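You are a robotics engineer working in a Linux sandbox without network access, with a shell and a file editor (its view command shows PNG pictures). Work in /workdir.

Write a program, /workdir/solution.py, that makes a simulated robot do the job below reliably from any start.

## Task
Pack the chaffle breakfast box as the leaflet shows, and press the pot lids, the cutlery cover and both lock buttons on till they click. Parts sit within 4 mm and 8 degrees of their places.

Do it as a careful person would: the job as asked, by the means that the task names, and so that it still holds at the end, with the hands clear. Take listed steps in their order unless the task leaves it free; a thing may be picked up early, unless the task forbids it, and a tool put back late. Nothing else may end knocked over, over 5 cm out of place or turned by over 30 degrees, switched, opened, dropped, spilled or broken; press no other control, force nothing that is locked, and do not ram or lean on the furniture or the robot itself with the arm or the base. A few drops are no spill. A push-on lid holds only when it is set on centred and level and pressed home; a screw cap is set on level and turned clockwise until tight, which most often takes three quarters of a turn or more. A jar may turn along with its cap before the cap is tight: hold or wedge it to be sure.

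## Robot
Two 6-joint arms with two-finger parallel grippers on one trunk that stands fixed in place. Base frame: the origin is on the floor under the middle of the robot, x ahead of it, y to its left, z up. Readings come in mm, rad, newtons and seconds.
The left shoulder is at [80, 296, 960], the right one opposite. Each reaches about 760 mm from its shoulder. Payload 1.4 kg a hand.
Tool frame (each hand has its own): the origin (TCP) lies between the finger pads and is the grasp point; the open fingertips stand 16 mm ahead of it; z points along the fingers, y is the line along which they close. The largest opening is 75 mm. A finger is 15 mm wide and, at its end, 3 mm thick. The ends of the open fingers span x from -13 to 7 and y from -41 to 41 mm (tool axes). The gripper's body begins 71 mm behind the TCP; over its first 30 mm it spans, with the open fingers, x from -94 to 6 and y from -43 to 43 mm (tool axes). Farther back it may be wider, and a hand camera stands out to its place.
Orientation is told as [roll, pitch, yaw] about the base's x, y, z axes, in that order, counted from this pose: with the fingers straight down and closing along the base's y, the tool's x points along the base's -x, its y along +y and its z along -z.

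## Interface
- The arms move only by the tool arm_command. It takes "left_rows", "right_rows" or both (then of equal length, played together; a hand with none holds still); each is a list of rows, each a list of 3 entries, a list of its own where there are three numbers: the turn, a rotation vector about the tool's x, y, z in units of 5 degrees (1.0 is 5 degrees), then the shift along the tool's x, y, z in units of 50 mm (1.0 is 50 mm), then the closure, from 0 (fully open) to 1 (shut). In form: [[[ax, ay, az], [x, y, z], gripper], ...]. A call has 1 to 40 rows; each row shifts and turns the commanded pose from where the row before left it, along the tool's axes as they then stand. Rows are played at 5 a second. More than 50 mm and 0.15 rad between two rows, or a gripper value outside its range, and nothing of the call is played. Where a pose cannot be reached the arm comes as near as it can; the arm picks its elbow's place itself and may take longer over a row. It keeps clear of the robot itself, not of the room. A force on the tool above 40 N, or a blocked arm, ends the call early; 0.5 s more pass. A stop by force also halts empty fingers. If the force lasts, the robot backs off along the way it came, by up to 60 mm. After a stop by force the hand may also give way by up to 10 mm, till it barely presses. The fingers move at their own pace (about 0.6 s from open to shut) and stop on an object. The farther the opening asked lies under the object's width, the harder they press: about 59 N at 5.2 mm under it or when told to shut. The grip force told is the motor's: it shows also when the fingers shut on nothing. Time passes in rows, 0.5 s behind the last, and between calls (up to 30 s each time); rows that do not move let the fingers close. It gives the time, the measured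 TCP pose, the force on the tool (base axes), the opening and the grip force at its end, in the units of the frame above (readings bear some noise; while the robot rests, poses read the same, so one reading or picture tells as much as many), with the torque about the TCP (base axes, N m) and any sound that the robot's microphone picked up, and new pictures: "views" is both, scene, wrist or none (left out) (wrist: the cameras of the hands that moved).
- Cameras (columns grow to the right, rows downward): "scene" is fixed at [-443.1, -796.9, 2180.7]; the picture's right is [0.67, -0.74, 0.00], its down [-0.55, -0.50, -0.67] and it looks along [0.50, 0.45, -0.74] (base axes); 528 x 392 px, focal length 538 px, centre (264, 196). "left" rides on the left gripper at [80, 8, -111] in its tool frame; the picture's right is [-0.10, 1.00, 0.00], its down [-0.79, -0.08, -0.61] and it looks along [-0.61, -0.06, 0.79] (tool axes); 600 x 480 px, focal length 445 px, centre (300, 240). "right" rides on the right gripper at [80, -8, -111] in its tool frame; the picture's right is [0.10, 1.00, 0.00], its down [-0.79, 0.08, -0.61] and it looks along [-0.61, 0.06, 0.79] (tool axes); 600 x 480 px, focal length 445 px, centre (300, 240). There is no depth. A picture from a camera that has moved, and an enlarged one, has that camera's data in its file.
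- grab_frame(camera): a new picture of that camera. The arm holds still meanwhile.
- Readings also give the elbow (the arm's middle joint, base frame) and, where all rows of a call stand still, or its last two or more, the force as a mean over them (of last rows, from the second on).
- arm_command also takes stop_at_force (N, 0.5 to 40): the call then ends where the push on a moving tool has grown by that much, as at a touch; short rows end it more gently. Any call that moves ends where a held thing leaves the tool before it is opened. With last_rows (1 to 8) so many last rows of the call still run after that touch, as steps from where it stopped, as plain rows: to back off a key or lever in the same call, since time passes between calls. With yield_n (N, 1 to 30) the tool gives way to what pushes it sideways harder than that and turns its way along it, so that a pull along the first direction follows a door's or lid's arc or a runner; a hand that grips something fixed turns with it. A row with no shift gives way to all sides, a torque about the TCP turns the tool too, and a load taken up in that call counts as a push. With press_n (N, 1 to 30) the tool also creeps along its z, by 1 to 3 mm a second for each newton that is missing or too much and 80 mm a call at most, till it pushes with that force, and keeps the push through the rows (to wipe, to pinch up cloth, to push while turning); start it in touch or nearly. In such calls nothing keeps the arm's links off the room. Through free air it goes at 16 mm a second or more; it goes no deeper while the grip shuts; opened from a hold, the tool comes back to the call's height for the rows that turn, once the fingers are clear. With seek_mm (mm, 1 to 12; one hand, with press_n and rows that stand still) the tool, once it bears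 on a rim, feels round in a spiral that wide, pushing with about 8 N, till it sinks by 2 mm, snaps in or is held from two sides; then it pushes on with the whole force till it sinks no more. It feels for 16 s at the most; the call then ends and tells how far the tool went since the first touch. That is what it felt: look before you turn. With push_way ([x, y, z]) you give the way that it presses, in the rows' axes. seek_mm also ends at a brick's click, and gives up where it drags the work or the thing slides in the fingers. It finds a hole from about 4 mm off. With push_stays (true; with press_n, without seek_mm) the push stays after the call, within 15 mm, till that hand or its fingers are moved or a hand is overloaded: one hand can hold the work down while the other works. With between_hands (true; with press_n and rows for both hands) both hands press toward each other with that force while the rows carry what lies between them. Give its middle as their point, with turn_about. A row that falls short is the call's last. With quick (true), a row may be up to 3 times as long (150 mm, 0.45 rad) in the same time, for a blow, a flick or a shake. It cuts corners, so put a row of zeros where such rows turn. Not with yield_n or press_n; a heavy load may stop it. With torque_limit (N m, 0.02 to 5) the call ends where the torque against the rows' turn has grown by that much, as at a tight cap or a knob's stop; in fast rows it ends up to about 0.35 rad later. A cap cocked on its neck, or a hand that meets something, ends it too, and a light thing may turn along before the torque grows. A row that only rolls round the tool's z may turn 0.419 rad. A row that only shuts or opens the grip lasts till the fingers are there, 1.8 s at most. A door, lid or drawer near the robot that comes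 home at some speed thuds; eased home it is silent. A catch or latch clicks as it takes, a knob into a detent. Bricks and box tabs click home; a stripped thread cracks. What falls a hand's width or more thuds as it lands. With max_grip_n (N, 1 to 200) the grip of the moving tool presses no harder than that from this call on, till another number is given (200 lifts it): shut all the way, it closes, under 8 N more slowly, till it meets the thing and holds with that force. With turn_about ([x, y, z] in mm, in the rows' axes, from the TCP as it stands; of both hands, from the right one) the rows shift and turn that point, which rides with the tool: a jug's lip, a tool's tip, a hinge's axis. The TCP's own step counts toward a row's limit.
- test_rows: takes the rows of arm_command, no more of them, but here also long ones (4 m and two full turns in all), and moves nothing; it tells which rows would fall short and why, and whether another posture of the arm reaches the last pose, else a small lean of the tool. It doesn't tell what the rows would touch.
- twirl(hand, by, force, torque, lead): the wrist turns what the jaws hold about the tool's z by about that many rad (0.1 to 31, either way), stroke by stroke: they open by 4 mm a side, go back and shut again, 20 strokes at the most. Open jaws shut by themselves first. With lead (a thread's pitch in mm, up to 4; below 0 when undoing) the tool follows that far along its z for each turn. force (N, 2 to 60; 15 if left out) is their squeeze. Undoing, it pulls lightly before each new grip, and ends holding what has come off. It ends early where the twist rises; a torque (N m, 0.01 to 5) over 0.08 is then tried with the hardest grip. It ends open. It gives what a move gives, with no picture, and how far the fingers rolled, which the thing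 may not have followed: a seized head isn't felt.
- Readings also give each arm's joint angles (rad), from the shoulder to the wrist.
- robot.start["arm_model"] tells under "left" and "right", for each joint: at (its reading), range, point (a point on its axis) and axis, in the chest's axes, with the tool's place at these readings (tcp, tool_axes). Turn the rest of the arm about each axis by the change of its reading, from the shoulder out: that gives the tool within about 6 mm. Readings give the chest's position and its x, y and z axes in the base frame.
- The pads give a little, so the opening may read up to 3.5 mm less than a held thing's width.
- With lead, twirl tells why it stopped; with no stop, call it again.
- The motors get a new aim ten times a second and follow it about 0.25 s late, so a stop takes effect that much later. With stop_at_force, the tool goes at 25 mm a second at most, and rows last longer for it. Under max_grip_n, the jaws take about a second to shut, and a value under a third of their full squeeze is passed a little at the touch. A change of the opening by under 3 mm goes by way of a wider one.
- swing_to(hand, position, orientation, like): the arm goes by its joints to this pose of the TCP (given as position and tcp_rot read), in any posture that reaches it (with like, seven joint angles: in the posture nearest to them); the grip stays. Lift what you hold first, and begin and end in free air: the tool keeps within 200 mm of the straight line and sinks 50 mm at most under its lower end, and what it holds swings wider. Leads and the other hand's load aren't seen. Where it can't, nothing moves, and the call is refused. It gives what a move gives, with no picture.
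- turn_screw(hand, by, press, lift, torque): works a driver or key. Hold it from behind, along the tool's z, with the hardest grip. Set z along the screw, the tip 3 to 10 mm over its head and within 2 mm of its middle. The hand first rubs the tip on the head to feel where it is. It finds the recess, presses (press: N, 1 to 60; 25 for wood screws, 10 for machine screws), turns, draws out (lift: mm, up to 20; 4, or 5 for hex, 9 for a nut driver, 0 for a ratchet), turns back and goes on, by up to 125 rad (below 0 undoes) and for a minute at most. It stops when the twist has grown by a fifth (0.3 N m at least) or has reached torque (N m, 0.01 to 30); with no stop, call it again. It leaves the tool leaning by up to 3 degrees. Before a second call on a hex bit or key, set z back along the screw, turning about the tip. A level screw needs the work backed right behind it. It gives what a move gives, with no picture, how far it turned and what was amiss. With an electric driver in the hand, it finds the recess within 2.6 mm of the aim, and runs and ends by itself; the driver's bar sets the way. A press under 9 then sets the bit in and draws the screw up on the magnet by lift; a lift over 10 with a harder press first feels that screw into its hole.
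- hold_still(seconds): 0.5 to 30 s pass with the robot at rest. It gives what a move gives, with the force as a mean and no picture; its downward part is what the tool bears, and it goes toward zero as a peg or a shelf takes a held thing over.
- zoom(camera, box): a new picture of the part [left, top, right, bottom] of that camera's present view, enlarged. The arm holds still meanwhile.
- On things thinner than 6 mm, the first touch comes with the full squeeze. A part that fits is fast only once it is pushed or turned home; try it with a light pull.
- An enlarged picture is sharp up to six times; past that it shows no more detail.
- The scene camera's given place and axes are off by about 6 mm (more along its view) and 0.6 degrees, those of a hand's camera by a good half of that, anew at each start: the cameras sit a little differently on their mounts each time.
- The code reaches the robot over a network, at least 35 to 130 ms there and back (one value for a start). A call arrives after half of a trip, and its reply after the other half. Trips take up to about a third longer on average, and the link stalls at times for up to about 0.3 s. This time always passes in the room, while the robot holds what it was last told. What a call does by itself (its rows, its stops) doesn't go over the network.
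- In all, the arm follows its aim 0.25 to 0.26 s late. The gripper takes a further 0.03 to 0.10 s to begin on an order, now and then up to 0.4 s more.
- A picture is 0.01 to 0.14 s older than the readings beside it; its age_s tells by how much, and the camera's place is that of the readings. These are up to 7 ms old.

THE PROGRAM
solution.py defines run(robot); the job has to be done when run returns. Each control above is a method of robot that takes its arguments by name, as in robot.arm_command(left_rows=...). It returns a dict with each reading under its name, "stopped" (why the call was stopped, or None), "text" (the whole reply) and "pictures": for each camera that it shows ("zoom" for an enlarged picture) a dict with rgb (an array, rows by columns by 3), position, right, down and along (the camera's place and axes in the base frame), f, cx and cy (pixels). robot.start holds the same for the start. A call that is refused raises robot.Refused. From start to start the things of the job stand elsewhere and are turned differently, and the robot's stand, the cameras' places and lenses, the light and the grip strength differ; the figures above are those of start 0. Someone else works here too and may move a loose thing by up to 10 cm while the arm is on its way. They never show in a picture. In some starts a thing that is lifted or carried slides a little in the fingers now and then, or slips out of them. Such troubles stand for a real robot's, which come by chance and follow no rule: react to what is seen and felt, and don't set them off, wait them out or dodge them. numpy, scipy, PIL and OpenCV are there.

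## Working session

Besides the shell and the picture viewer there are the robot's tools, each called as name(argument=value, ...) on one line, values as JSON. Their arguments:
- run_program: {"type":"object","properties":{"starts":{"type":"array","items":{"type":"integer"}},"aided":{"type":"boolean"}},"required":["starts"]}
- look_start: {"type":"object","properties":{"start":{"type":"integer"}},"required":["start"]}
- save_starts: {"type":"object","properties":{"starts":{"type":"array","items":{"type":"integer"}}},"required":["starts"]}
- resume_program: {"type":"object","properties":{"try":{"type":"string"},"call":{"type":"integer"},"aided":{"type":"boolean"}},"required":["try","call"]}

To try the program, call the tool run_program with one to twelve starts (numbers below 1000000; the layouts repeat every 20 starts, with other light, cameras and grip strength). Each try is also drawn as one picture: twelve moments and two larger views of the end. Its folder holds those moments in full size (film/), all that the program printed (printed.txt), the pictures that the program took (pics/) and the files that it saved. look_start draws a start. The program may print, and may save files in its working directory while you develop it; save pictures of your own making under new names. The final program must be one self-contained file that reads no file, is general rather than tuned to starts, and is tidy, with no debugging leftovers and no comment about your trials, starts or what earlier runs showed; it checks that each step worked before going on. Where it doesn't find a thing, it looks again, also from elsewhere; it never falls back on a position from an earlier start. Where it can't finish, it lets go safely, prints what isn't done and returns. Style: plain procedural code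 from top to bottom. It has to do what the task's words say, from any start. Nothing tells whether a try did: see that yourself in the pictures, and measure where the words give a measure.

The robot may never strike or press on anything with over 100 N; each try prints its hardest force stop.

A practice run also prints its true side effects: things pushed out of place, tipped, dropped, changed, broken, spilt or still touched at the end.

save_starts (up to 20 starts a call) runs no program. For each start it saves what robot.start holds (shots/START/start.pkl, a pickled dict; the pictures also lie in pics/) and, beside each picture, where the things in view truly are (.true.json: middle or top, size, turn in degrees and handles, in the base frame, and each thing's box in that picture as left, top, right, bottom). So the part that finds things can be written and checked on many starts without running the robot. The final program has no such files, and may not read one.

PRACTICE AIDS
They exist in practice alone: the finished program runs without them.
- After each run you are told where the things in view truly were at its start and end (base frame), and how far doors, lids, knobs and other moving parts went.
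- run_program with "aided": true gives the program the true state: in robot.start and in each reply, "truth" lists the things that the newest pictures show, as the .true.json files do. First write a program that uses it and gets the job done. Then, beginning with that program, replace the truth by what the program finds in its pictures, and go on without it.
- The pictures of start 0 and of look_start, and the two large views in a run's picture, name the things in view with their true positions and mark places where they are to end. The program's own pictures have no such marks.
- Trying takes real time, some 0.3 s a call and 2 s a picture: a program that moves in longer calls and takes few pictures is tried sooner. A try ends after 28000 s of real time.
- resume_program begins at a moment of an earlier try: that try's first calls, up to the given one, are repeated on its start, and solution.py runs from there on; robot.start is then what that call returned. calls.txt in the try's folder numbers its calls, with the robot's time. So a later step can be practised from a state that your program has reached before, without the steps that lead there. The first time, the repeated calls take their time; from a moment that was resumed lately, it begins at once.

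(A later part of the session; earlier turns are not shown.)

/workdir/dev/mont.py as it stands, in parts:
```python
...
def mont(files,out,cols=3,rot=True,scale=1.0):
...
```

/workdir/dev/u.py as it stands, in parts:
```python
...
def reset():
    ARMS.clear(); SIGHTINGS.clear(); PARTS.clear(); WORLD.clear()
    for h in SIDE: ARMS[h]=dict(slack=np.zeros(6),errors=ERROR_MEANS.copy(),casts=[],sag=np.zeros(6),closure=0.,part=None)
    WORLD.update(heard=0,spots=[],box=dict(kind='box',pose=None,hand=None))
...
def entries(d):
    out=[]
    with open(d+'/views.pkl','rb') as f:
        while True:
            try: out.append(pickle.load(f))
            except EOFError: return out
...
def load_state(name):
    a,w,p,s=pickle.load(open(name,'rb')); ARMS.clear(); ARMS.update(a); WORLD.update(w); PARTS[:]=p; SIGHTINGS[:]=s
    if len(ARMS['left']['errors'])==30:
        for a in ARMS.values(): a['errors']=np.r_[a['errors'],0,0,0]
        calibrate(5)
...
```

```bash
cd /workdir && cat src/d_space.py src/e_vision.py
```

```text
# ---------------------------------------------------------------- free space

TABLE = 740.
ORIGIN = np.array([100., -1000.])
MAP_SIZE = (900, 1800)
MARGINS = (1, 2, 4, 7, 12)
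PARTS = []


def cells(points):
    ij = (points[..., :2] - ORIGIN).astype(np.int32)
    return np.clip(ij[..., 0], 0, MAP_SIZE[0] - 1), np.clip(ij[..., 1], 0, MAP_SIZE[1] - 1)


def stamp(heights, solids):
    """Raises a height map to the tops of solids."""
    for planes, corners in solids:
        i, j = cells(np.array([corners.min(0) - 10, corners.max(0) + 10]))
        x, y = np.ogrid[i[0]:i[1] + 1, j[0]:j[1] + 1]
        a, b, c, d = planes.T[:, :, None, None].astype(np.float32)
        c = np.where(abs(c) < 1e-4, np.float32(1e-4), c)
        z = -(a * (x + ORIGIN[0] + 0.5).astype(np.float32) + (b * (y + ORIGIN[1] + 0.5) + d).astype(np.float32)) / c
        up = c[:, 0, 0] > 0
        top = z[up].min(0)
        window = heights[i[0]:i[1] + 1, j[0]:j[1] + 1]
        np.maximum(window, np.where(top > z[~up].max(0), top, 0), out=window)


def standing(without=()):
    return [p for p in PARTS if p['pose'] is not None and not p['hand'] and not any(p is w for w in without)]


def relief(without=(), extra=()):
    """Height maps of all that stands on the table, one for each margin that may be kept from it."""
    things = np.zeros(MAP_SIZE, np.float32)
    for part in standing(without):
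        stamp(things, moved(part['pose'], KINDS[part['kind']]['solids']))
    stamp(things, extra)
    return [cv2.dilate(np.maximum(things + 0.5 * m, WORLD['fixtures']), np.ones((2 * m + 1, 2 * m + 1), np.uint8))
            for m in MARGINS]


def finger_cloud(side):
    points = []
    for z in np.r_[16:-8:-2, -8:-72:-4]:
        x0, x1, thick = (np.interp(-z, -FINGER[:, 0], FINGER[:, k]) for k in (1, 2, 3))
        xs = np.linspace(x0, x1, int((x1 - x0) / (4 if z > -8 else 12)) + 2)
        points += [(x, side * y, z) for x in xs for y in (0, thick)]
        points += [(x, side * y, z) for x in (x0, x1) for y in np.arange(4, thick - 2, 4)]
    return np.array(points)


def block_cloud(corners, spacing):
    low, high = corners.min(0), corners.max(0)
    points = np.array(list(itertools.product(*(np.linspace(a, b, int((b - a) / spacing) + 2) for a, b in zip(low, high)))))
    return points[((points == low) | (points == high)).any(1)]


FINGER_CLOUDS = {s: finger_cloud(s) for s in (1, -1)}
BODY_CLOUD = np.vstack([block_cloud(corners, 20) for corners in BODY + CAMERA])


def fingers(opening):
    return np.vstack([FINGER_CLOUDS[s] + [0, s * opening / 2, 0] for s in (1, -1)])


def above(points, heights):
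    return (points[..., 2] - heights[cells(points)]).min(-1)


def clearance(tools, opening, maps):
    """For each tool pose, how many of the margins the hand keeps; 0 where it collides."""
    level = np.zeros(len(tools), int)
    for first in range(0, len(tools), 300):
        some = np.arange(first, min(first + 300, len(tools)))
        some = some[above(apply(tools[some], BODY_CLOUD), maps[3]) > 5]
        points = apply(tools[some], fingers(opening))
        for heights in maps:
            free = above(points, heights) > 0
            some, points = some[free], points[free]
            level[some] += 1
    return level


ARM_BALLS = np.array([(1, 0, 0, z, 45) for z in (0, 90, 180, 264)] + [(2, x, 0, 55, 42) for x in (60, 120, 185, 245)]
                     + [(4, 0, 0, 0, 42), (6, -44, 0, -125, 36), (6, -44, 30, -78, 52), (6, -44, -30, -78, 52),
                        (6, -22, 25, -30, 36), (6, -22, -25, -30, 36), (6, 0, 25, 0, 22), (6, 0, -25, 0, 22),
                        (6, 86, 0, -120, 26), (6, 35, 0, -120, 26)], float)


def balls(hand, q):
    F = links(hand, q)
    return np.stack([apply(F[int(b[0])], [b[1:4]])[..., 0, :] for b in ARM_BALLS], -2)


def body_gap(hand, q):
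    """How far the hand is from where it would meet its own upper arm, the arms' plate or the trunk."""
    centres = balls(hand, q)[..., 8:, :]
    along = apply(inverse(links(hand, q)[1]), centres)
    gaps = [norm(along - np.clip(along, 0, [0, 0, 264])) - 50,
            norm(np.maximum(centres[..., ::2] - [150, 890], 0)) - 8,
            norm(np.maximum(abs(centres[..., :2]) - [90, 130], 0))]
    return (np.min(gaps, 0) - ARM_BALLS[8:, 4]).min(-1)


def carried(hand):
    """The corners of the part in the hand, in the tool frame."""
    part = ARMS[hand]['part']
    return apply(part['grasp'], KINDS[part['kind']]['cloud']) if part else np.zeros((0, 3))


def arm_gap(hand, q, other_q=None):
    """The distance between the arms, with what they hold, for each set of joint angles."""
    clouds = []
    for h, angles in ((hand, q), (OTHER[hand], true_joints(OTHER[hand]) if other_q is None else other_q)):
        load = carried(h)
        load = load[::len(load) // 24 + 1]
        clouds.append((np.concatenate([balls(h, angles), apply(links(h, angles)[6], load)], -2),
                       np.r_[ARM_BALLS[:, 4], np.full(len(load), 15.)]))
    (a, ra), (b, rb) = clouds
    return (norm(a[..., :, None, :] - b[..., None, :, :]) - ra[:, None] - rb).min((-1, -2))


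def headroom(hand, q, maps):
    """How far the arm and its load stay above the things on the table."""
    cloud = np.vstack([BODY_CLOUD[::3], fingers(ARMS[hand]['opening'])[::11], carried(hand)])
    wrist = balls(hand, q)[..., 6:9, :] - [0, 0, 40]
    return above(np.concatenate([apply(links(hand, q)[6], cloud), wrist], -2), maps[-1])


def raised(hand, q, height):
    """Joint angles with the tool lifted, and drawn back where it would be out of reach."""
    tool = links(hand, q)[6]
    inward = unit(shoulder(hand)[:2] - tool[:2, 3])
    for back in (0, 10, 25, 50, 90):
        new = solve_joints(hand, shift(*(inward * back), height) @ tool)
        new[3] = min(new[3], HIGH[3] - 0.02 + ARMS[hand]['errors'][9])
        if joint_room(hand, new) > 0:
            return new
    return q


def home(hand):
    s = SIDE[hand]
    return solve_joints(hand, shift(290, 440 * s, 950) @ about(2, 0.55 * s) @ about(1, np.pi - 0.1))


def route(hand, goal, maps, level=False):
    """A way for the joints that passes over everything, or None."""
    start = true_joints(hand)

    def gaps(q):
        return np.array([headroom(hand, q, maps).min(), arm_gap(hand, q).min(), body_gap(hand, q).min()])
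    least = np.minimum([10, 15, 0], gaps(np.array([start, goal])) - 1)
    ways = [[start, goal]]
    for height in (25, 55, 90, 140):
        a, b = raised(hand, start, height), raised(hand, goal, height)
        ways += [[start, b, goal], [start, a, goal], [start, a, b, goal]]
    ways += [[start, raised(hand, start, 70), home(hand), raised(hand, goal, 70), goal]]
    for way in ways:
        if level:
            tools = links(hand, way)[6]
            way = np.vstack([start] + [straight(hand, a, b)[1:] for a, b in zip(tools, tools[1:])])
            if joint_room(hand, way[1:]).min() < 0 or abs(np.diff(way, axis=0)).max() > 1:
                continue
        if (gaps(in_rows(hand, way, 0.3)) >= least).all():
            return way
    return None


def travel(hand, goal, maps=None, pace=1., rest=0):
    """Brings an arm to true joint angles through free air; the other arm makes way if need be."""
    maps = maps or relief()
    part, other = ARMS[hand]['part'], OTHER[hand]
    level = bool(part) and KINDS[part['kind']].get('full', False)
    crowded = arm_gap(hand, goal) < 20 and not ARMS[other]['part']
    way = None if crowded else route(hand, goal, maps, level) or route(hand, goal, maps)
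    if way is None and norm(true_joints(other) - home(other)) > 0.1 and norm(goal - home(hand)) > 0:
        travel(other, home(other), maps)
        way = route(hand, goal, maps, level) or route(hand, goal, maps)
    if way is None:
        raise Setback(f'no free way for the {hand} arm')
    way = [ARMS[hand]['aim']] + [read_joints(hand, q) + ARMS[hand]['sag'] for q in way[1:]]
    send(hand, in_rows(hand, np.clip(way, LOW - [0, 0, 0.06, 0, 0, 0], HIGH), 0.55 * pace if level else pace), rest)


# ---------------------------------------------------------------- seeing

def colour_tables():
    a, b, light = np.meshgrid((np.arange(192) - 96) / 48, (np.arange(192) - 120) / 48, 3 + np.arange(16) / 6, indexing='ij')
    hue, strength = (np.arctan2(-b, a) / DEG + 60) % 360 - 60, np.hypot(a, b)

    def within(v, low, high, soft):
        return np.clip(np.minimum(v - low, high - v) / soft + 0.5, 0, 1)
    return {name: (within(hue, h0, h1, 5) * within(np.log(strength + 0.05), np.log(max(s0 + 0.05, 1e-3)), np.log(s1 + 0.05), 0.2)
                   * within(light, l0, 9, 0.3)).astype(np.float32).ravel() for name, (h0, h1, s0, s1, l0) in COLOURS.items()}


COLOUR_TABLES = colour_tables()


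def make_view(hand, picture):
    """A picture with its camera's pose, its colour codes and what of the robot stands in it."""
    arm = ARMS[hand]
    rgb = picture['rgb'].astype(np.float32)
    logs = np.log(cv2.GaussianBlur(rgb, (0, 0), 0.9) + 10)
    a, b, light = logs[..., 0] - logs[..., 1], logs[..., 2] - logs[..., 1], logs @ np.float32([0.33, 0.34, 0.33])
    cast, chroma = np.array([-0.1, 0.09]), np.stack([a, b], -1)[::4, ::4][abs(light[::4, ::4] - 4.8) < 0.4]
    for _ in range(6):
        table = chroma[norm(chroma - cast) < 0.07]
        cast = table.mean(0) if len(table) > 50 else cast
    if len(table) > 2000 and len(arm['casts']) < 25:
        arm['casts'].append(cast)
    cast = np.median(arm['casts'] or [cast], 0)
    i, j, k = (np.clip(v + 0.5, 0, n - 1).astype(np.int32) for v, n in
               (((a - cast[0]) * 48 + 96, 192), ((b - cast[1]) * 48 + 120, 192), ((light - 3) * 6, 16)))
    view = dict(hand=hand, soft=cv2.GaussianBlur(np.sqrt(rgb + 4) * 512, (0, 0), 0.7).astype(np.int16), codes=(i * 192 + j) * 16 + k,
                f=picture['f'], centre=np.array([picture['cx'], picture['cy']]) - 0.5,
                states={h: (a['q'].copy(), a['slack'].copy(), a['opening']) for h, a in ARMS.items()})
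    return pose_view(view)


def spread_at(pose, mm, degrees):
    """The covariance, in the base frame, of shifts and of turns about a pose's origin."""
    return adjoint(pose) @ np.linalg.inv(weights(mm, mm, mm, degrees, degrees, degrees)) @ adjoint(pose).T


def pose_view(view):
    """Sets a view's pose, and the robot in it, by the present calibration."""
    view['robot'] = []
    for hand, (q, slack, opening) in view['states'].items():
        frames = links(hand, q + error_terms(hand, q, slack) @ ARMS[hand]['errors'][6:30])
        view['robot'] += arm_solids(hand, frames, opening, hand != view['hand'])
        if hand == view['hand']:
            view['pose'] = frames[6] @ mount(hand)
    view['slop'] = spread_at(view['pose'] @ shift(z=250), 0.6, 0.12)
    return view


def take(hand):
    return make_view(hand, read(WORLD['robot'].grab_frame(camera=hand))['pictures'][hand])


def colour_map(view, colour):
    return COLOUR_TABLES[colour][view['codes']]


def lookup(image, u):
    """The values of the pixels nearest to places in an image."""
    rows, columns = image.shape[:2]
    return image[np.clip(u[..., 1] + 0.5, 0, rows - 1).astype(int), np.clip(u[..., 0] + 0.5, 0, columns - 1).astype(int)]


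def pixels(view, points):
    """Where points in the camera's frame appear."""
    return points[..., :2] / np.maximum(points[..., 2:], 1) * view['f'] + view['centre']


def paint(view, solids):
    """The mask of the pixels that solids cover."""
    mask = np.zeros(view['codes'].shape, np.uint8)
    back = inverse(view['pose'])
    for _, corners in solids:
        X = apply(back, corners)
        ahead, behind = X[X[:, 2] >= 20], X[X[:, 2] < 20]
        if len(ahead):
            t = (ahead[:, None, 2:] - 20) / (ahead[:, None, 2:] - behind[:, 2:])
            X = np.vstack([ahead, (ahead[:, None] + t * (behind - ahead[:, None])).reshape(-1, 3)])
            cv2.fillConvexPoly(mask, cv2.convexHull(pixels(view, X).round().astype(np.int32)), 1)
    return mask


def solids_of(parts):
    return [s for p in parts for s in moved(p['pose'], KINDS[p['kind']]['solids'])]


def outline(view, pose, shape, blockers, spacing=5):
    """Visible points of a part's outlines: place on the part, normal in the picture, colour."""
    M = inverse(view['pose']) @ pose
    found = []
    for corners, colour in shape['outlines']:
        X = apply(M, corners)
        if X[:, 2].min() < 15:
            continue
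        u = pixels(view, X)
        start = cv2.convexHull(u.astype(np.float32), returnPoints=False)[:, 0]
        end = np.roll(start, -1)
        side = u[end] - u[start]
        length = norm(side) + 1e-9
        done = np.r_[0, np.cumsum(length)]
        s = np.arange(spacing / 2, done[-1], spacing)
        k = np.searchsorted(done, s) - 1
        t, near, far = (s - done[k]) / length[k], X[start[k], 2], X[end[k], 2]
        t = t * near / (t * near + (1 - t) * far)
        found.append(np.c_[corners[start[k]] + t[:, None] * (corners[end[k]] - corners[start[k]]),
                           side[k, 1] / length[k], -side[k, 0] / length[k],
                           np.full(len(s), list(COLOURS).index(colour) if colour else -1)])
    points = np.vstack(found + [np.zeros((0, 6))])
    X = apply(M, points[:, :3])
    half = np.array(view['codes'].shape[::-1]) / 2
    inside = (abs(pixels(view, X) - half) < half - 5).all(1)
    points, X, eye = points[inside], apply(view['pose'], X[inside]), view['pose'][:3, 3]
    return points[~hidden(X, eye, moved(pose, shape['solids']) + view['robot'] + blockers)]


def linearised(view, pose, points):
    """Where outline points appear, and how they move along their normals when the part moves."""
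    M = inverse(view['pose']) @ pose
    X, n = apply(M, points[:, :3]), points[:, 3:5]
    g = (np.c_[n, -(X[:, :2] * n).sum(1) / X[:, 2]] * view['f'] / X[:, 2:]) @ M[:3, :3]
    return pixels(view, X), np.c_[g, np.cross(points[:, :3], g)]


def edges(view, u, points, reach):
    """The way from each point to the likeliest edge along its normal (px), and its weight."""
    n, t = points[:, 3:5], np.arange(-reach - 3, reach + 4)
    line = (u[:, None] + t[:, None] * n[:, None]).astype(np.float32)
    aside = (1.5 * n[:, None, ::-1] * [-1, 1]).astype(np.float32)
    profile = sum(cv2.remap(view['soft'], line + k * aside, None, cv2.INTER_LINEAR, borderMode=cv2.BORDER_REPLICATE)
                  for k in (-1, 0, 1)) / np.float32(192)
    slope = norm(profile[:, 3:-1] - profile[:, 1:-3]) / 2
    g = slope[:, 1:-1]
    score = np.where((g >= slope[:, :-2]) & (g > slope[:, 2:]), np.minimum(g, 8 + 0.1 * g), 0)
    codes = lookup(view['codes'], line)
    belongs = np.ones(g.shape)
    for index in np.unique(points[points[:, 5] >= 0, 5]):
        these = points[:, 5] == index
        p = COLOUR_TABLES[list(COLOURS)[int(index)]][codes[these]]
        inner = np.max([p[:, :-6], p[:, 1:-5], p[:, 2:-4]], 0)
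        belongs[these] = 0.1 + 0.9 * inner * (1 - 0.3 * (p[:, 5:-1] + p[:, 6:]))
    score = score * belongs * np.exp(-(t[3:-3] / reach) ** 2)
    k, i = score.argmax(1), np.arange(len(u))
    before, peak, after = slope[i, k], slope[i, k + 1], slope[i, k + 2]
    way = t[k + 3] + np.clip(0.5 * (before - after) / (before - 2 * peak + after - 1e-9), -0.5, 0.5)
    return way, np.clip((peak - 1) / 3, 0, 1) * (score[i, k] > 0) * np.minimum(1, 2.5 * belongs[i, k])


def track(shape, pose, views, prior, reaches=(8, 5, 3, 2, 2), blockers=(), centre=None):
    """Fits a part's outlines to the edges in the views. The prior holds it near the centre pose.

    Each view may be off by its own slop. Returns the pose, the information that the pictures give about it,
    the share of the outline that lies on edges, and the number of points that were to be seen.
    """
    centre = pose if centre is None else centre
    apart = np.zeros((len(views), 6))
    for turn, reach in enumerate(reaches):
        if turn % 3 == 0:
            sets = [outline(view, pose @ screw(v), shape, list(blockers)) for view, v in zip(views, apart)]
        local, found = adjoint(inverse(pose)), []
        for k, (view, points) in enumerate(zip(views, sets)):
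            if len(points) > 3:
                u, J = linearised(view, pose @ screw(apart[k]), points)
                found.append((k, J, *edges(view, u, points, reach), local @ view['slop'] @ local.T))
        if not found:
            return pose, np.zeros((6, 6)), 0., 0
        offset, before, step = unscrew(inverse(centre) @ pose), apart.copy(), np.zeros(6)
        for width in (0.7, 0.35, 0.25, 0.25):
            terms = []
            for k, J, way, weight, slop in found:
                w = weight / (1 + ((way - J @ (step + apart[k] - before[k])) / (reach * width)) ** 2) / (0.6 * reach) ** 2
                H = J.T @ (J * w[:, None])
                terms.append(np.linalg.solve(np.eye(6) + H @ slop, np.c_[H, J.T @ (w * way) + H @ before[k]]))
            information, pull = np.sum(terms, 0)[:, :6], np.sum(terms, 0)[:, 6]
            step = np.linalg.solve(information + prior, pull - prior @ offset)
            for (k, *_, slop), term in zip(found, terms):
                apart[k] = slop @ (term[:, 6] - term[:, :6] @ step)
        pose = pose @ screw(step)
    fits = np.concatenate([weight * (abs(way - J @ (step + apart[k] - before[k])) < 1.2) for k, J, way, weight, _ in found])
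    return pose, information, fits.mean(), len(fits)


COMPASS = np.float32([np.cos(np.arange(20) * np.pi / 10), np.sin(np.arange(20) * np.pi / 10)])


def overlap(view, maps, shape, poses):
    """How well a part at each pose fills a patch of its colour and ends where that ends."""
    colour, seen = maps
    X = apply(inverse(view['pose']) @ poses, shape['hull'])
    u = pixels(view, X).astype(np.float32)
    each = np.arange(len(u))[:, None]
    corners = u[each, (u @ COMPASS).argmax(1)]
    sides = np.roll(corners, -1, 1) - corners
    length = norm(sides) + 1e-6
    done = np.cumsum(length, 1)
    s = (np.arange(28, dtype=np.float32) + 0.5) / 28 * done[:, -1:]
    k = (done[:, None] < s[..., None]).sum(2)
    along = sides[each, k] / length[each, k, None]
    rim = corners[each, k] + along * (s - done[each, k] + length[each, k])[..., None]
    middle, out = rim.mean(1, keepdims=True), along[..., ::-1] * np.float32([1, -1])
    total = 0.
    for scale, margin, gain in ((0.3, 0, 0.25), (0.65, 0, 0.35), (0.92, 0, 0.4), (1.03, 2.5, -0.35), (1.14, 4, -0.25)):
        p = middle + (rim - middle) * scale + out * margin + 1
        total = total + gain * (lookup(seen, p) * (lookup(colour, p) - (0.3 if gain > 0 else 0))).mean(1)
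    return np.where(X[..., 2].min(1) > 30, total, 0)


def hunting_maps(view, shape, blockers=()):
    colour = sum(colour_map(view, name) for name in (shape['colour'],) + shape.get('also', ()))
    seen = 1 - paint(view, view['robot'] + list(blockers))
    return np.pad(np.minimum(colour, 1), 1), np.pad(seen, 1)


def hunt(shape, poses, views, maps, spread, rounds=6, keep=12):
    """Improves candidate poses by trial; the columns of spread are the moves that are tried."""
    scores = np.zeros(0)
    for turn in range(rounds + 1):
        scores = sum(overlap(view, m, shape, poses) for view, m in zip(views, maps))
        best = np.argsort(-scores)[:keep]
        if turn == rounds:
            return poses[best], scores[best]
        moves = RANDOM.normal(size=(len(best), 20, spread.shape[1])) @ spread.T * 0.65 ** turn
        moves[:, 0] = 0
        poses = (poses[best, None] @ screw(moves.reshape(-1, 6)).reshape(len(best), 20, 4, 4)).reshape(-1, 4, 4)


def on_plane(view, u, z):
    """The points at height z that pixels show."""
    rays = np.c_[(np.reshape(u, (-1, 2)) - view['centre']) / view['f'], np.ones(np.size(u) // 2)] @ view['pose'][:3, :3].T
    eye = view['pose'][:3, 3]
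    return eye + rays * ((z - eye[2]) / np.minimum(rays[:, 2], -0.05))[:, None]


# ---------------------------------------------------------------- calibrating on the box

# An arm's errors: its camera's mount, the four terms of error_terms for each joint, and the place of its base.
ERROR_SIGMAS = np.r_[2.5, 2.5, 5, DEG * np.array([0.3, 0.3, 0.3, 0.5, 0.5, 0.5, 2.4, 1.4, 2.6, 0.02, 0.03, 0.05, 0.15, 0.1, 0.05,
                                                  0.04, 0.03, 0.03, 0.03, 0.04, 0.04, 0.02, 0.02, 0.02, 0.12, 0.12, 0.05]), 8, 4, 3]
ERROR_MEANS = np.zeros(len(ERROR_SIGMAS))
ERROR_MEANS[[15, 18, 22, 23, 28]] = np.array([0.15, -0.1, -0.05, -0.05, 0.08]) * DEG
SIGHTINGS = []


def camera_model(hand, q, slack):
    """The camera's pose, and how it moves (base frame) with the arm's errors and with its joints."""
    terms = error_terms(hand, q, slack)
    frames = links(hand, q + terms @ ARMS[hand]['errors'][6:30])
    camera, screws = frames[6] @ mount(hand), joint_screws(hand, frames)
    return camera, np.c_[adjoint(camera), screws @ terms, np.eye(6, 3)], screws


def calibrate(rounds=3):
    """Fits both arms' errors, and each place that the box has stood at, to all sightings of it."""
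    spots = WORLD['spots']
    n = len(ERROR_SIGMAS)
    for _ in range(rounds):
        H = np.zeros((2 * n + 6 * len(spots),) * 2)
        g = np.zeros(len(H))
        for k, arm in enumerate(ARMS.values()):
            H[k * n:k * n + n, k * n:k * n + n] = np.diag(ERROR_SIGMAS ** -2)
            g[k * n:k * n + n] = (ERROR_MEANS - arm['errors']) / ERROR_SIGMAS ** 2
        for k, spot in enumerate(spots):
            at, flat = slice(2 * n + 6 * k, 2 * n + 6 * k + 6), weights(300, 300, 0.5, 0.05, 0.05, 90)
            H[at, at] = flat
            g[at] = flat @ unscrew(inverse(spot) @ shift(*spot[:2, 3], TABLE) @ about(2, heading(spot)))
        for hand, q, slack, k, seen, spread in SIGHTINGS:
            camera, by_errors, by_joints = camera_model(hand, q, slack)
            local = adjoint(inverse(spots[k]))
            miss = unscrew(inverse(spots[k]) @ camera @ seen)
            J = np.zeros((6, len(H)))
            first = list(ARMS).index(hand) * n
            J[:, first:first + n], J[:, 2 * n + 6 * k:2 * n + 6 * k + 6] = -local @ by_errors, np.eye(6)
            W = np.linalg.inv(spread + (local @ by_joints) @ (local @ by_joints).T * (0.05 * DEG) ** 2)
            W = W / (1 + miss @ W @ miss / 20)
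            H, g = H + J.T @ W @ J, g + J.T @ W @ miss
        step = np.linalg.solve(H, g)
        for k, arm in enumerate(ARMS.values()):
            arm['errors'] = arm['errors'] + step[k * n:k * n + n]
        spots[:] = [spot @ screw(v) for spot, v in zip(spots, step[2 * n:].reshape(-1, 6))]
    WORLD['box']['pose'] = spots[-1]


def note_sighting(view, pose, information):
    spread = 3 * np.linalg.inv(information + weights(30, 30, 30, 10, 10, 10)) + np.linalg.inv(weights(0.2, 0.2, 0.3, 0.1, 0.1, 0.05))
    q, slack, _ = view['states'][view['hand']]
    SIGHTINGS.append((view['hand'], q, slack, len(WORLD['spots']) - 1, inverse(view['pose']) @ pose, spread))


def search_box(view, near=None, blockers=()):
    """Looks for the box in one view whose pose may be some degrees off; returns the best fit."""
    shape = KINDS['box']
    maps = hunting_maps(view, {**shape, 'also': ('orange', 'pale blue')})
    if near is None:
        rows, columns = np.nonzero(cv2.erode(maps[0] * maps[1], np.ones((9, 9)))[::4, ::4] > 0.5)
        if len(rows) < 30:
            return None
        k = RANDOM.integers(len(rows), size=2500)
        x, y, _ = on_plane(view, np.c_[columns[k], rows[k]] * 4., TABLE + 30).T
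        poses = shift(x, y, TABLE) @ about(2, RANDOM.uniform(0, np.pi, len(k)))
    else:
        poses = near @ screw(RANDOM.normal(size=(500, 6)) * [22, 22, 5, 0.02, 0.02, 0.08])
    order = np.argsort(-overlap(view, maps, shape, poses))[:150]
    poses, fits = poses[order], []
    for _ in range(5 if near is None else 2):
        if not len(poses):
            break
        alike = (norm(poses[:, :2, 3] - poses[0, :2, 3]) < 45) & (abs(np.sin(heading(poses) - heading(poses[0]))) < 0.4)
        pose = hunt(shape, poses[alike], [view], [maps], np.diag([12, 12, 8, 0.035, 0.035, 0.08]), keep=8)[0][0]
        poses = poses[~alike]
        coarse = {**shape, 'outlines': shape['outlines'][:1]}
        pose = track(coarse, pose, [view], weights(30, 30, 15, 3, 3, 8), (18, 14, 10, 8, 6, 4), blockers)[0]
        for flip in (0, np.pi) if near is None else (0,):
            fits.append(track(shape, pose @ about(2, flip), [view], weights(10, 10, 10, 2, 2, 3), (7, 5, 4, 3, 2, 2), blockers))
        if max(fit[2] * (fit[3] > 200) for fit in fits) > 0.65:
            break
    return max(fits, key=lambda fit: fit[2] * min(fit[3], 300))
```

```bash
cd /workdir && cat src/f_looking.py dev/u.py dev/drv_survey.py dev/t4.py dev/build.py dev/mont.py dev/lay.py
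```

```text
# ---------------------------------------------------------------- choosing where to look from

FOCAL = 445.


def camera_choices(hand, targets, distances, maps, count=1500):
    """Joint angles from which the hand's camera has one of the targets in the free part of its picture."""
    targets = np.reshape(targets, (-1, 3))
    targets = targets[RANDOM.integers(len(targets), size=count)]
    toward = np.arctan2(targets[:, 1] - 300 * SIDE[hand], targets[:, 0] - 60)
    yaw, lean, roll, column, row, distance = RANDOM.uniform([-1, -0.35, -1.7, 230, 80, distances[0]],
                                                            [1, 0.9, 1.7, 370, 190, distances[1]], (count, 6)).T
    tools = about(2, toward + yaw) @ about(1, -lean) @ about(2, roll) @ about(1, np.pi)
    spot = apply(mount(hand), unit(np.c_[column - 300, row - 240, np.full(count, FOCAL)]) * distance[:, None])
    tools[:, :3, 3] = targets - (tools[:, :3, :3] @ spot[..., None])[..., 0]
    q = solve_joints(hand, tools)
    q = q[(joint_room(hand, q) > 0.06) & (q[:, 2] > 0.7) & (tools[:, 0, 3] > 190)]
    return q[(headroom(hand, q, maps) > 22) & (body_gap(hand, q) > 5)]


def planned_view(hand, q):
    """The view that the camera would have, without a picture."""
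    frames = links(hand, q)
    return dict(hand=hand, pose=frames[6] @ mount(hand), f=FOCAL, centre=np.array([299.5, 239.5]), codes=np.empty((480, 600), bool),
                robot=arm_solids(hand, frames, ARMS[hand]['opening'], False))


def in_sight(hand, q, points):
    """Which points lie in the picture beside the fingers, and the rays to them, for each set of joint angles."""
    view = planned_view(hand, home(hand))
    free = np.pad(cv2.erode(1 - paint(view, view['robot']), np.ones((15, 15)))[8:-8, 8:-8], 8)
    cameras = links(hand, q)[6] @ mount(hand)
    u = np.clip(pixels(view, apply(inverse(cameras), points)), 0, [599, 479]).astype(int)
    return free[u[..., 1], u[..., 0]] > 0, points - cameras[:, None, :3, 3]


def effort(hand, q):
    return abs(q - true_joints(hand)).max(-1)


def look_from(hand, choices, maps):
    """A picture from the first of the choices that the arm can get to."""
    for q in choices[:6]:
        try:
            travel(hand, q, maps, rest=1)
            return take(hand)
        except Setback:
            pass
    raise Setback(f'the {hand} camera has no place to look from')


def find_box():
    """Looks over the table with either hand until the box is seen."""
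    maps = relief()
    for y in (-50, -300, 200, -50, -450, 350) * 3:
        hand = 'left' if y + RANDOM.uniform(-150, 150) > 0 else 'right'
        q = camera_choices(hand, (520, y, TABLE), (400, 520), maps)
        around = block(440, 640, y - 200, y + 200, TABLE, TABLE + 60)
        seen, rays = in_sight(hand, q, np.vstack([around, (around + around.mean(0)) / 2]))
        view = look_from(hand, q[np.argsort(-seen.mean(1) + unit(rays)[..., 2].mean(1))], maps)
        fit = search_box(view)
        if fit and fit[2] > 0.58 and fit[3] > 300:
            WORLD['spots'].append(fit[0])
            note_sighting(view, *fit[:2])
            calibrate()
            return
    raise Setback('the box is not to be seen')


def calibrate_arm(hand, wanted=9):
    """Sights the box from postures that differ as much as may be."""
    maps, box, done = relief(), WORLD['box'], [home(hand)]
    for _ in range(2 * wanted):
        if sum(s[0] == hand for s in SIGHTINGS) >= wanted:
            return
        corners = apply(box['pose'], KINDS['box']['hull'])
        q = camera_choices(hand, corners.mean(0), (270, 560), maps, 2500)
        seen, rays = in_sight(hand, q, corners)
        sight = seen.mean(1) * (unit(rays)[..., 2].mean(1) < -0.5)
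        q = q[sight >= min(0.85, np.sort(sight)[-20:][0])]
        novelty = norm((q[:, None] - done) * [1.5, 1, 0.7, 1, 1.3, 0.8]).min(1)
        view = look_from(hand, q[np.argsort(0.25 * effort(hand, q) - novelty)], maps)
        done.append(true_joints(hand))
        fit = track(KINDS['box'], box['pose'], [view], weights(10, 10, 10, 2, 2, 2), (12, 8, 6, 4, 3, 2, 2))
        if fit[2] < 0.58:
            fit = search_box(view, box['pose'])
        if fit[2] < 0.55:
            fit = search_box(view) or fit
        if fit[2] > 0.55 and fit[3] > 200:
            if norm(fit[0][:3, 3] - box['pose'][:3, 3]) > (15 if sum(s[0] == hand for s in SIGHTINGS) > 3 else 70):
                WORLD['spots'].append(fit[0])
            note_sighting(view, *fit[:2])
            calibrate()


def survey(low, high, times=2):
    """Pictures that show each spot of a stretch of the table so many times."""
    maps, views = relief(), []
    x, y = np.meshgrid(np.arange(low[0], high[0], 30), np.arange(low[1], high[1], 30))
    spots = np.c_[x.ravel(), y.ravel(), np.full(x.size, TABLE + 15)]
    need = np.full(len(spots), float(times))
    for hand in SIDE:
        own = spots[:, 1] * SIDE[hand] > -150
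        q = camera_choices(hand, spots[own], (330, 500), maps, 2500) if own.any() else []
        if not len(q):
            continue
        seen, rays = in_sight(hand, q, spots)
        seen = seen * np.clip((620 - norm(rays)) / 120, 0, 1) * np.clip((-unit(rays)[..., 2] - 0.42) / 0.2, 0, 1)
        share = np.where((spots[:, 1] * SIDE[hand] > -40) | (hand == 'right'), 1, 0.1)
        while len(views) < 24:
            gain = np.minimum(seen, need) @ share
            if gain.max() < min(22, 0.12 * len(spots)):
                break
            views.append(look_from(hand, q[np.argsort(-gain / (1 + 0.15 * effort(hand, q)))], maps))
            alike = norm(q - true_joints(hand))
            need = np.maximum(need - seen[alike.argmin()], 0)
            seen[alike < 0.5] = 0
    return views


def begin(robot):
    """Sets up what is known before anything has been seen, and brings both arms home."""
    for known in (ARMS, WORLD, PARTS, SIGHTINGS):
        known.clear()
    for hand in SIDE:
        ARMS[hand] = dict(slack=np.zeros(6), errors=ERROR_MEANS.copy(), casts=[], sag=np.zeros(6), closure=0., part=None)
    x = ORIGIN[0] + np.arange(MAP_SIZE[0], dtype=np.float32)
    unknown = np.tile(TABLE + np.clip(100 + 2 * (x[:, None] - 620), 100, 300), MAP_SIZE[1])
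    WORLD.update(robot=robot, heard=0, spots=[], box=dict(kind='box', pose=None, hand=None), fixtures=unknown.astype(np.float32))
    PARTS.append(WORLD['box'])
    read(robot.start)
    for hand in SIDE:
        resync(hand)
    for hand in SIDE:
        travel(hand, home(hand))

import os; os.environ['OMP_NUM_THREADS']='1'; os.environ['OPENBLAS_NUM_THREADS']='1'
import core
from core import *
import pickle,time
from mont import mont
cv2.setNumThreads(1)
np.set_printoptions(precision=2, suppress=True, linewidth=200)
def reset():
    ARMS.clear(); SIGHTINGS.clear(); PARTS.clear(); WORLD.clear()
    for h in SIDE: ARMS[h]=dict(slack=np.zeros(6),errors=ERROR_MEANS.copy(),casts=[],sag=np.zeros(6),closure=0.,part=None)
    WORLD.update(heard=0,spots=[],box=dict(kind='box',pose=None,hand=None))
def rgb_of(view): return view['rgb'] if 'rgb' in view else np.clip((view['soft']/512)**2-4,0,255).astype(np.uint8)
def draw(view,items,s=1.,im=None,blockers=()):
    if im is None: im=cv2.resize(rgb_of(view),None,fx=s,fy=s,interpolation=cv2.INTER_CUBIC)
    for shape,pose,*col in items:
        P=outline(view,pose,shape,list(blockers),3)
        for p in linearised(view,pose,P)[0]: cv2.circle(im,tuple(int(round(a)) for a in ((p+.5)*s-.5)*16),10,col[0] if col else (255,0,255),-1,cv2.LINE_AA,4)
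    return im
LOG=[]
def log(*a):
    with open('log.txt','a') as f: print('%6.1f #%d'%(WORLD.get('t') or 0,len(LOG)),*a,file=f)
def record(keep=True):
    """log every picture (png) with arm states and truth"""
    orig=core.make_view; oread=core.read
    def rd(reply):
        if 'truth' in reply: WORLD['truth']=reply['truth']
        if reply.get('stopped') or 'reach' in reply.get('text','')[:3000] and reply.get('t'): log('STOP',reply['text'][:400])
        WORLD['t']=reply.get('t',WORLD.get('t'))
        return oread(reply)
    def mv(hand,pic):
        v=orig(hand,pic); v['n']=len(LOG)
        e=dict(hand=hand,f=pic['f'],cx=pic['cx'],cy=pic['cy'],png=cv2.imencode('.png',pic['rgb'],[cv2.IMWRITE_PNG_COMPRESSION,1])[1],states=v['states'],truth=WORLD.get('truth'),tag=WORLD.get('tag'),t=WORLD.get('t'))
        LOG.append(None)
        with open('views.pkl','ab') as f: pickle.dump(e,f)
        return v
    core.make_view=mv; core.read=rd
def entries(d):
    out=[]
    with open(d+'/views.pkl','rb') as f:
        while True:
            try: out.append(pickle.load(f))
            except EOFError: return out
def view_of(e):
    for h,(q,sl,o) in e['states'].items(): ARMS[h].update(q=q,slack=sl,opening=o)
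    rgb=cv2.imdecode(e['png'],1); v=core.make_view(e['hand'],dict(rgb=rgb,f=e['f'],cx=e['cx'],cy=e['cy'])); v['rgb']=rgb
    return v
def save_state(name='state.pkl'):
    pickle.dump((ARMS,{k:v for k,v in WORLD.items() if k!='robot'},PARTS,SIGHTINGS),open(name,'wb'))
def load_state(name):
    a,w,p,s=pickle.load(open(name,'rb')); ARMS.clear(); ARMS.update(a); WORLD.update(w); PARTS[:]=p; SIGHTINGS[:]=s
    if len(ARMS['left']['errors'])==30:
        for a in ARMS.values(): a['errors']=np.r_[a['errors'],0,0,0]
        calibrate(5)
def show_cal():
    for h,a in ARMS.items(): e=a['errors']; print(h,sum(s[0]==h for s in SIGHTINGS),e[:3],*np.degrees(e[3:6])[None],*np.degrees(e[6:30]).reshape(-1,6),e[30:])
    for B in WORLD['spots']: print('box',B[:3,3],round(heading(B)/DEG,2))
import sys; sys.path.insert(0,'/workdir/dev')
from u import *
import core
def closeups(robot):
    load_state('/workdir/runs/009_start3/state.pkl'); WORLD['robot']=robot; core.read(robot.start)
    T={}
    for e in entries('/workdir/runs/009_start3'):
        for t in e['truth']: T[t['name']]=t
    print(T)
    for h in SIDE: resync(h)
    maps=relief()
    for name,t in T.items():
        c=np.array(t['centre'])+[-4.5,-10,0]; h='left' if c[1]>-100 else 'right'; done=[]
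        r=max(t['size'])/2+12
        for k in range(4):
            q=camera_choices(h,c,(230+r,300+r) if c[0]<600 else (300,480),maps,4000)
            P=c+block(-r,r,-r,r,-5,5)*0.75
            seen,rays=in_sight(h,q,P); ok=seen.mean(1)>=min(1,np.sort(seen.mean(1))[-30]); q=q[ok]; d=unit(rays[ok].mean(1))
            sc=d[:,2] if k==0 else -d[:,2] if k==1 else -norm(d[:,None]-np.array(done)).min(1)
            WORLD['tag']='close '+name
            v=look_from(h,q[np.argsort(sc)],maps); done.append(unit(c-v['pose'][:3,3]))
            X=apply(inverse(v['pose']),[c])[0]; u=pixels(v,X); w=max(50,r*v['f']/X[2]*1.1)
            box=[max(0,u[0]-w),max(0,u[1]-w*.8),min(600,u[0]+w),min(480,u[1]+w*.8)]
            WORLD['tag']='zoom '+name
            core.make_view(h,core.read(robot.zoom(camera=h,box=[int(b) for b in box]))['pictures']['zoom'])
def run(robot):
    record(); t0=time.time()
    if robot.start['t']>1: return closeups(robot)
    begin(robot); WORLD['tag']='find'
    find_box(); WORLD['tag']='cal'
    for h in ('right','left'):
        calibrate_arm(h); travel(h,home(h))
    y=WORLD['box']['pose'][1,3]; WORLD['tag']='survey'
    V=survey((260,y-520),(830,y+600)); print(len(LOG),WORLD['box']['pose'][:3,3],'real',time.time()-t0)
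    save_state()
from u import *
import sys
for d in sys.argv[1:]:
    reset(); load_state(d+'/state.pkl')
    import core

    calibrate(5); show_cal()
    spots=WORLD['spots']
    R=[]
    for hand,q,slack,k,seen,spread in SIGHTINGS:
        camera,_,_=camera_model(hand,q,slack)
        miss=unscrew(inverse(spots[k])@camera@seen)
        R.append(np.r_[miss[:3],np.degrees(miss[3:])])

    print(np.sqrt((np.array(R)**2).mean(0)))
import glob
src=''.join(open(f).read() for f in sorted(glob.glob('/workdir/src/[a-z]_*.py')))
open('/workdir/dev/core.py','w').write(src.rstrip()+'\n')
import sys,glob
from PIL import Image, ImageDraw
def mont(files,out,cols=3,rot=True,scale=1.0):
    ims=[Image.open(f).convert('RGB') if isinstance(f,str) else Image.fromarray(f) for f in files]
    if rot: ims=[i.rotate(180) if i.size!=(528,392) else i for i in ims]
    ims=[i.resize((int(i.width*scale),int(i.height*scale)),Image.LANCZOS) for i in ims]
    w=max(i.width for i in ims); h=max(i.height for i in ims)
    W=Image.new('RGB',(w*min(cols,len(ims)),h*((len(ims)+cols-1)//cols)))
    for k,i in enumerate(ims):
        W.paste(i,((k%cols)*w,(k//cols)*h))
        ImageDraw.Draw(W).text(((k%cols)*w+3,(k//cols)*h+3),files[k].split('/')[-1] if isinstance(files[k],str) else str(k),fill=(255,0,255))
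    W.save(out)
if __name__=='__main__':
    d=sys.argv[1]; cols=int(sys.argv[2]); sc=float(sys.argv[3])
    fs=[]
    for n in sys.argv[4:]: fs+=sorted(glob.glob(f'{d}/{n}*.png')+glob.glob(f'{d}/{n}*.jpg'))
    mont(fs,'/tmp/m.png',cols,scale=sc)
import json,glob,numpy as np
AB={'breakfast box':'BOX','long divider':'LD','short divider':'SD','ice pack':'ICE','chaffle half':'CH','sausage link':'SA','syrup pot':'SP','cream cheese pot':'CP','breakfast box lid':'LID','travel fork':'F','travel spoon':'S','pot lid':'PL','cutlery cover':'CC','lock button':'LB'}
def layout(s):
    out=[]
    for f in glob.glob(f'/workdir/shots/{s}/pics/*.true.json'):
        d=json.load(open(f)); d=d if isinstance(d,list) else d.get('things',d)
        for t in d:
            if not any(o['name']==t['name'] and o['centre']==t['centre'] for o in out): out.append(t)
    return sorted(out,key=lambda t:(list(AB).index(t['name']) if t['name'] in AB else 99,t['centre'][0]))
if __name__=='__main__':
  for s in range(20):
    print(s,' '.join(f"{AB.get(t['name'],t['name'])}({t['centre'][0]:.0f},{t['centre'][1]:.0f},{t['centre'][2]-740:.0f}"+(f",{t['yaw']:.0f}" if AB.get(t['name']) not in('SP','CP','PL','LB') else '')+(f",t{t['tilt']:.0f}" if t.get('tilt',0)>1 else '')+")" for t in layout(s)))
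```

View /workdir/start0/pics/000_scene.png

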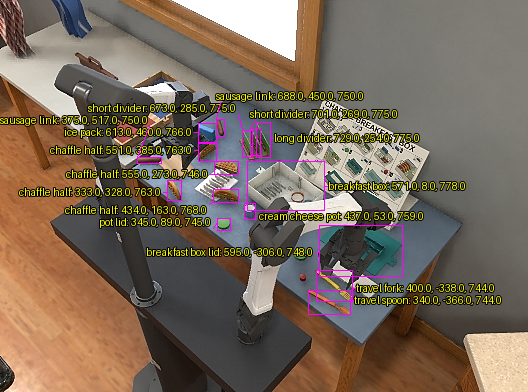

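```bash
cd /workdir/dev && python3 build.py && python3 lay.py && cat > sv.py <<'EOF'
from u import *
import sys
d=sys.argv[1]; reset(); load_state(d+'/state.pkl')
E=[e for e in entries(d) if e['tag']=='survey']
print(len(E))
mont([cv2.imdecode(e['png'],1) for e in E],'/tmp/m.png',4,scale=0.75)
EOF
python3 sv.py ../runs/013_start0
```

```text
0 BOX(571,8,38,-94) LD(729,254,35,-118) SD(673,285,35,-118) SD(701,269,35,-118) ICE(613,460,26,-78) CH(333,328,23,76) CH(434,163,28,118,t7) CH(551,385,23,-179) CH(555,273,6,-71,t90) SA(375,517,10,-45) SA(688,450,10,55) CP(437,53,19) LID(595,-306,8,-89) F(400,-338,4,-94) S(340,-366,4,-82) PL(345,89,5)
1 BOX(579,3,38,-91) LD(660,260,35,-90) SD(596,260,35,-90) SD(628,260,35,-90) ICE(743,340,26,-177) CH(328,200,23,-65) CH(547,210,23,82) CH(758,228,23,85) SA(332,74,10,-87) SA(604,529,10,-179) SP(387,93,19) CP(340,-95,19) LID(591,-303,8,-90) F(384,-381,4,-89) S(339,-430,4,87) PL(443,-3,5)
2 BOX(563,-110,38,-90) LD(745,158,35,-79) SD(682,146,35,-79) SD(713,152,35,-79) ICE(675,291,26,119) CH(328,308,23,79) CH(332,146,23,100) CH(401,253,29,-141,t9) CH(753,307,23,61) SA(485,367,19,43) SA(506,239,10,178) SP(431,16,19) CP(387,-48,19) LID(598,-400,8,-90) F(370,-448,4,-118) S(383,-189,4,9)
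3 BOX(556,-47,38,-89) LD(636,182,35,-103) SD(574,197,35,-103) SD(605,190,35,-103) ICE(790,367,26,100) CH(361,357,29,173,t7) CH(364,101,23,10) CH(403,443,23,-21) CH(499,343,23,91) SA(343,296,10,-7) SA(545,420,10,101) SP(362,-127,19) CP(370,42,19) LID(598,-350,8,-90) F(398,-430,4,-94) S(331,-376,4,-92)
4 BOX(558,10,38,-90) LD(660,260,35,-90) SD(596,260,35,-90) SD(628,260,35,-90) ICE(808,367,26,-125) CH(395,144,28,68,t6) CH(492,500,23,20) CH(524,374,23,72) CH(751,248,23,-61) SA(341,378,10,39) SA(628,472,10,172) SP(343,257,19) CP(325,-85,19) LID(598,-300,8,-90) F(399,-410,4,-170) S(348,-263,4,-80)
5 BOX(584,-93,38,-84) LD(708,158,35,-91) SD(644,159,35,-91) SD(676,158,35,-91) ICE(606,343,26,87) CH(317,174,23,-92) CH(422,209,9,-29,t97) CH(534,355,23,128) CH(579,121,23,120) SA(340,320,10,34) SA(690,373,10,-33) SP(400,-28,19) CP(401,-87,19) LID(595,-403,8,-89) F(394,-466,4,-83) S(333,-470,4,103)
6 BOX(578,1,38,-85) LD(670,250,35,-84) SD(607,243,35,-84) SD(638,247,35,-84) ICE(601,481,26,-43) CH(357,311,23,7) CH(392,153,23,178) CH(523,460,23,105) CH(778,141,23,77) SA(529,351,10,-52) SP(423,74,19) CP(352,4,19) LID(598,-300,8,-90) F(313,-379,4,-85) S(379,-323,4,-99) PL(405,-183,5)
7 BOX(564,-3,38,-88) LD(631,238,35,-65) SD(573,211,35,-65) SD(602,225,35,-65) ICE(716,284,26,117) CH(333,170,23,-95) CH(346,308,23,-109) CH(466,391,32,110) CH(529,431,23,-82) SA(692,484,10,-10) SP(407,12,19) CP(462,-184,19) LID(598,-300,8,-90) F(389,-342,4,-90) S(326,-350,4,-93) PL(353,-212,5)
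8 BOX(553,3,38,-87) LD(653,276,35,-84) SD(589,269,35,-84) SD(621,272,35,-84) ICE(775,154,26,62) CH(332,158,23,86) CH(465,251,30,-101) CH(485,393,32,136) CH(775,309,23,61) SA(349,470,10,88) SA(359,337,10,90) SP(414,-23,19) CP(335,-33,19) LID(598,-300,8,-90) F(322,-370,4,-86) S(386,-310,4,-84)
9 BOX(521,-342,38,-89) LD(659,-118,35,-113) SD(600,-93,35,-113) SD(630,-106,35,-113) ICE(564,21,26,-165) CH(289,-204,23,109) CH(445,144,23,156) CH(523,-132,23,106) CH(665,96,23,49) SA(359,81,19,80) SA(473,12,10,114,t144) SP(359,-381,19) CP(282,26,19) LID(544,-680,8,-92) F(349,-684,4,-88) S(303,-700,4,-90)
10 BOX(573,-96,38,-95) LD(636,196,35,-102) SD(573,210,35,-102) SD(605,203,35,-102) ICE(784,276,26,-152) CH(414,327,32,-13) CH(438,141,30,-99) CH(719,86,23,131) SA(324,290,10,24) SA(533,365,10,-53) SP(433,-158,19) CP(391,-28,19) LID(598,-400,8,-90) F(396,-478,4,-89) S(353,-450,4,-90) PL(365,-177,5)
11 BOX(539,62,38,-95) LD(581,308,35,-90) SD(517,307,35,-90) SD(549,308,35,-90) ICE(679,436,26,-39) CH(273,133,23,72) CH(294,404,23,-56) CH(430,416,32,-78) CH(527,435,23,-120) SA(334,483,16,177,t9) SA(519,532,10,1) SP(282,247,19) CP(379,174,19) LID(549,-263,8,-90) F(362,-275,4,-90) S(400,-38,4,96)
12 BOX(557,116,38,-87) LD(662,366,35,-92) SD(598,368,35,-92) SD(630,367,35,-92) ICE(801,348,26,-72) CH(328,347,23,100) CH(356,458,23,-109) CH(427,187,23,82) CH(550,588,23,60) SA(430,463,19,-78) SA(522,473,10,-141) SP(361,220,19) CP(399,49,19) LID(597,-177,8,-91) F(391,-279,4,-90) S(348,-251,4,-85)
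13 BOX(536,-92,38,-94) LD(735,120,35,-102) SD(673,134,35,-102) SD(704,127,35,-102) ICE(677,285,26,178) CH(383,389,28,-88,t6) CH(421,160,30,-98) CH(485,151,30,-98) CH(566,296,23,139) SA(287,225,10,-90) SA(451,283,16,150,t10) SP(298,-20,19) CP(400,-40,19) LID(548,-400,8,-90) F(343,-384,4,-94) S(287,-374,4,-83)
14 BOX(586,-23,38,-91) LD(713,189,35,-105) SD(651,206,35,-105) SD(682,198,35,-105) ICE(536,412,26,-108) CH(333,405,23,-97) CH(419,255,14,-150,t92) CH(433,113,28,100,t6) CH(744,307,23,12) SA(337,177,10,124) SA(397,435,14,119,t8) SP(441,-3,19) CP(378,65,19) LID(599,-342,8,-87) F(403,-400,4,-90) S(348,-441,4,-99)
15 BOX(537,-53,38,-89) LD(581,204,35,-105) SD(551,213,35,-105) ICE(647,393,26,0) CH(282,148,23,-59) CH(532,362,23,-30) CH(654,61,23,-87) CH(725,204,23,148) SA(360,445,19,88) SA(423,368,19,-7) SP(313,-143,19) CP(406,-23,19) LID(548,-350,8,-90) F(339,-400,4,-92) S(282,-378,4,-97) PL(306,-241,5)
16 BOX(570,-109,38,-89) LD(682,179,35,-107) SD(621,198,35,-107) SD(651,189,35,-107) ICE(735,339,26,58) CH(341,348,23,33) CH(461,-10,23,-89) CH(541,174,23,98) CH(633,325,23,80) SA(379,273,15,23,t10) SA(540,297,10,-111,t72) SP(436,-113,19) CP(346,15,19) LID(598,-400,8,-90) F(398,-465,4,-89) S(342,-459,4,-101)
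17 BOX(532,-162,38,89) LD(614,127,35,-88) SD(550,125,35,-88) SD(582,126,35,-88) ICE(514,249,26,-177) CH(497,118,23,104) CH(630,296,23,-129) CH(651,6,23,-169) CH(785,160,23,-132) SA(417,357,10,-127) SA(518,335,10,-117) SP(280,231,19) CP(390,-7,19) LID(548,-450,8,-90) F(344,-500,4,-81) S(275,-473,4,83)
18 BOX(541,-83,38,-91) LD(620,165,35,-86) SD(557,161,35,-86) SD(589,163,35,-86) ICE(673,367,26,126) CH(298,282,23,104) CH(459,128,29,-134,t9) CH(632,283,23,6) CH(752,120,23,172) SA(387,379,17,-39,t12) SA(526,353,10,-117) SP(353,-294,19) CP(329,-149,19) LID(548,-400,8,-90) F(345,-483,4,-88) S(295,-501,4,-91)
19 BOX(552,-79,38,-96) LD(755,113,35,-77) SD(693,99,35,-77) SD(724,106,35,-77) ICE(704,275,26,-130) CH(356,198,29,42,t9) CH(438,410,23,-7) CH(552,195,23,108) CH(789,364,23,115) SA(364,335,16,-44,t13) SA(440,234,19,86) SP(375,-122,19) CP(378,-15,19) LID(590,-386,8,-89) F(393,-435,4,-90) S(348,-453,4,-95)
16
```

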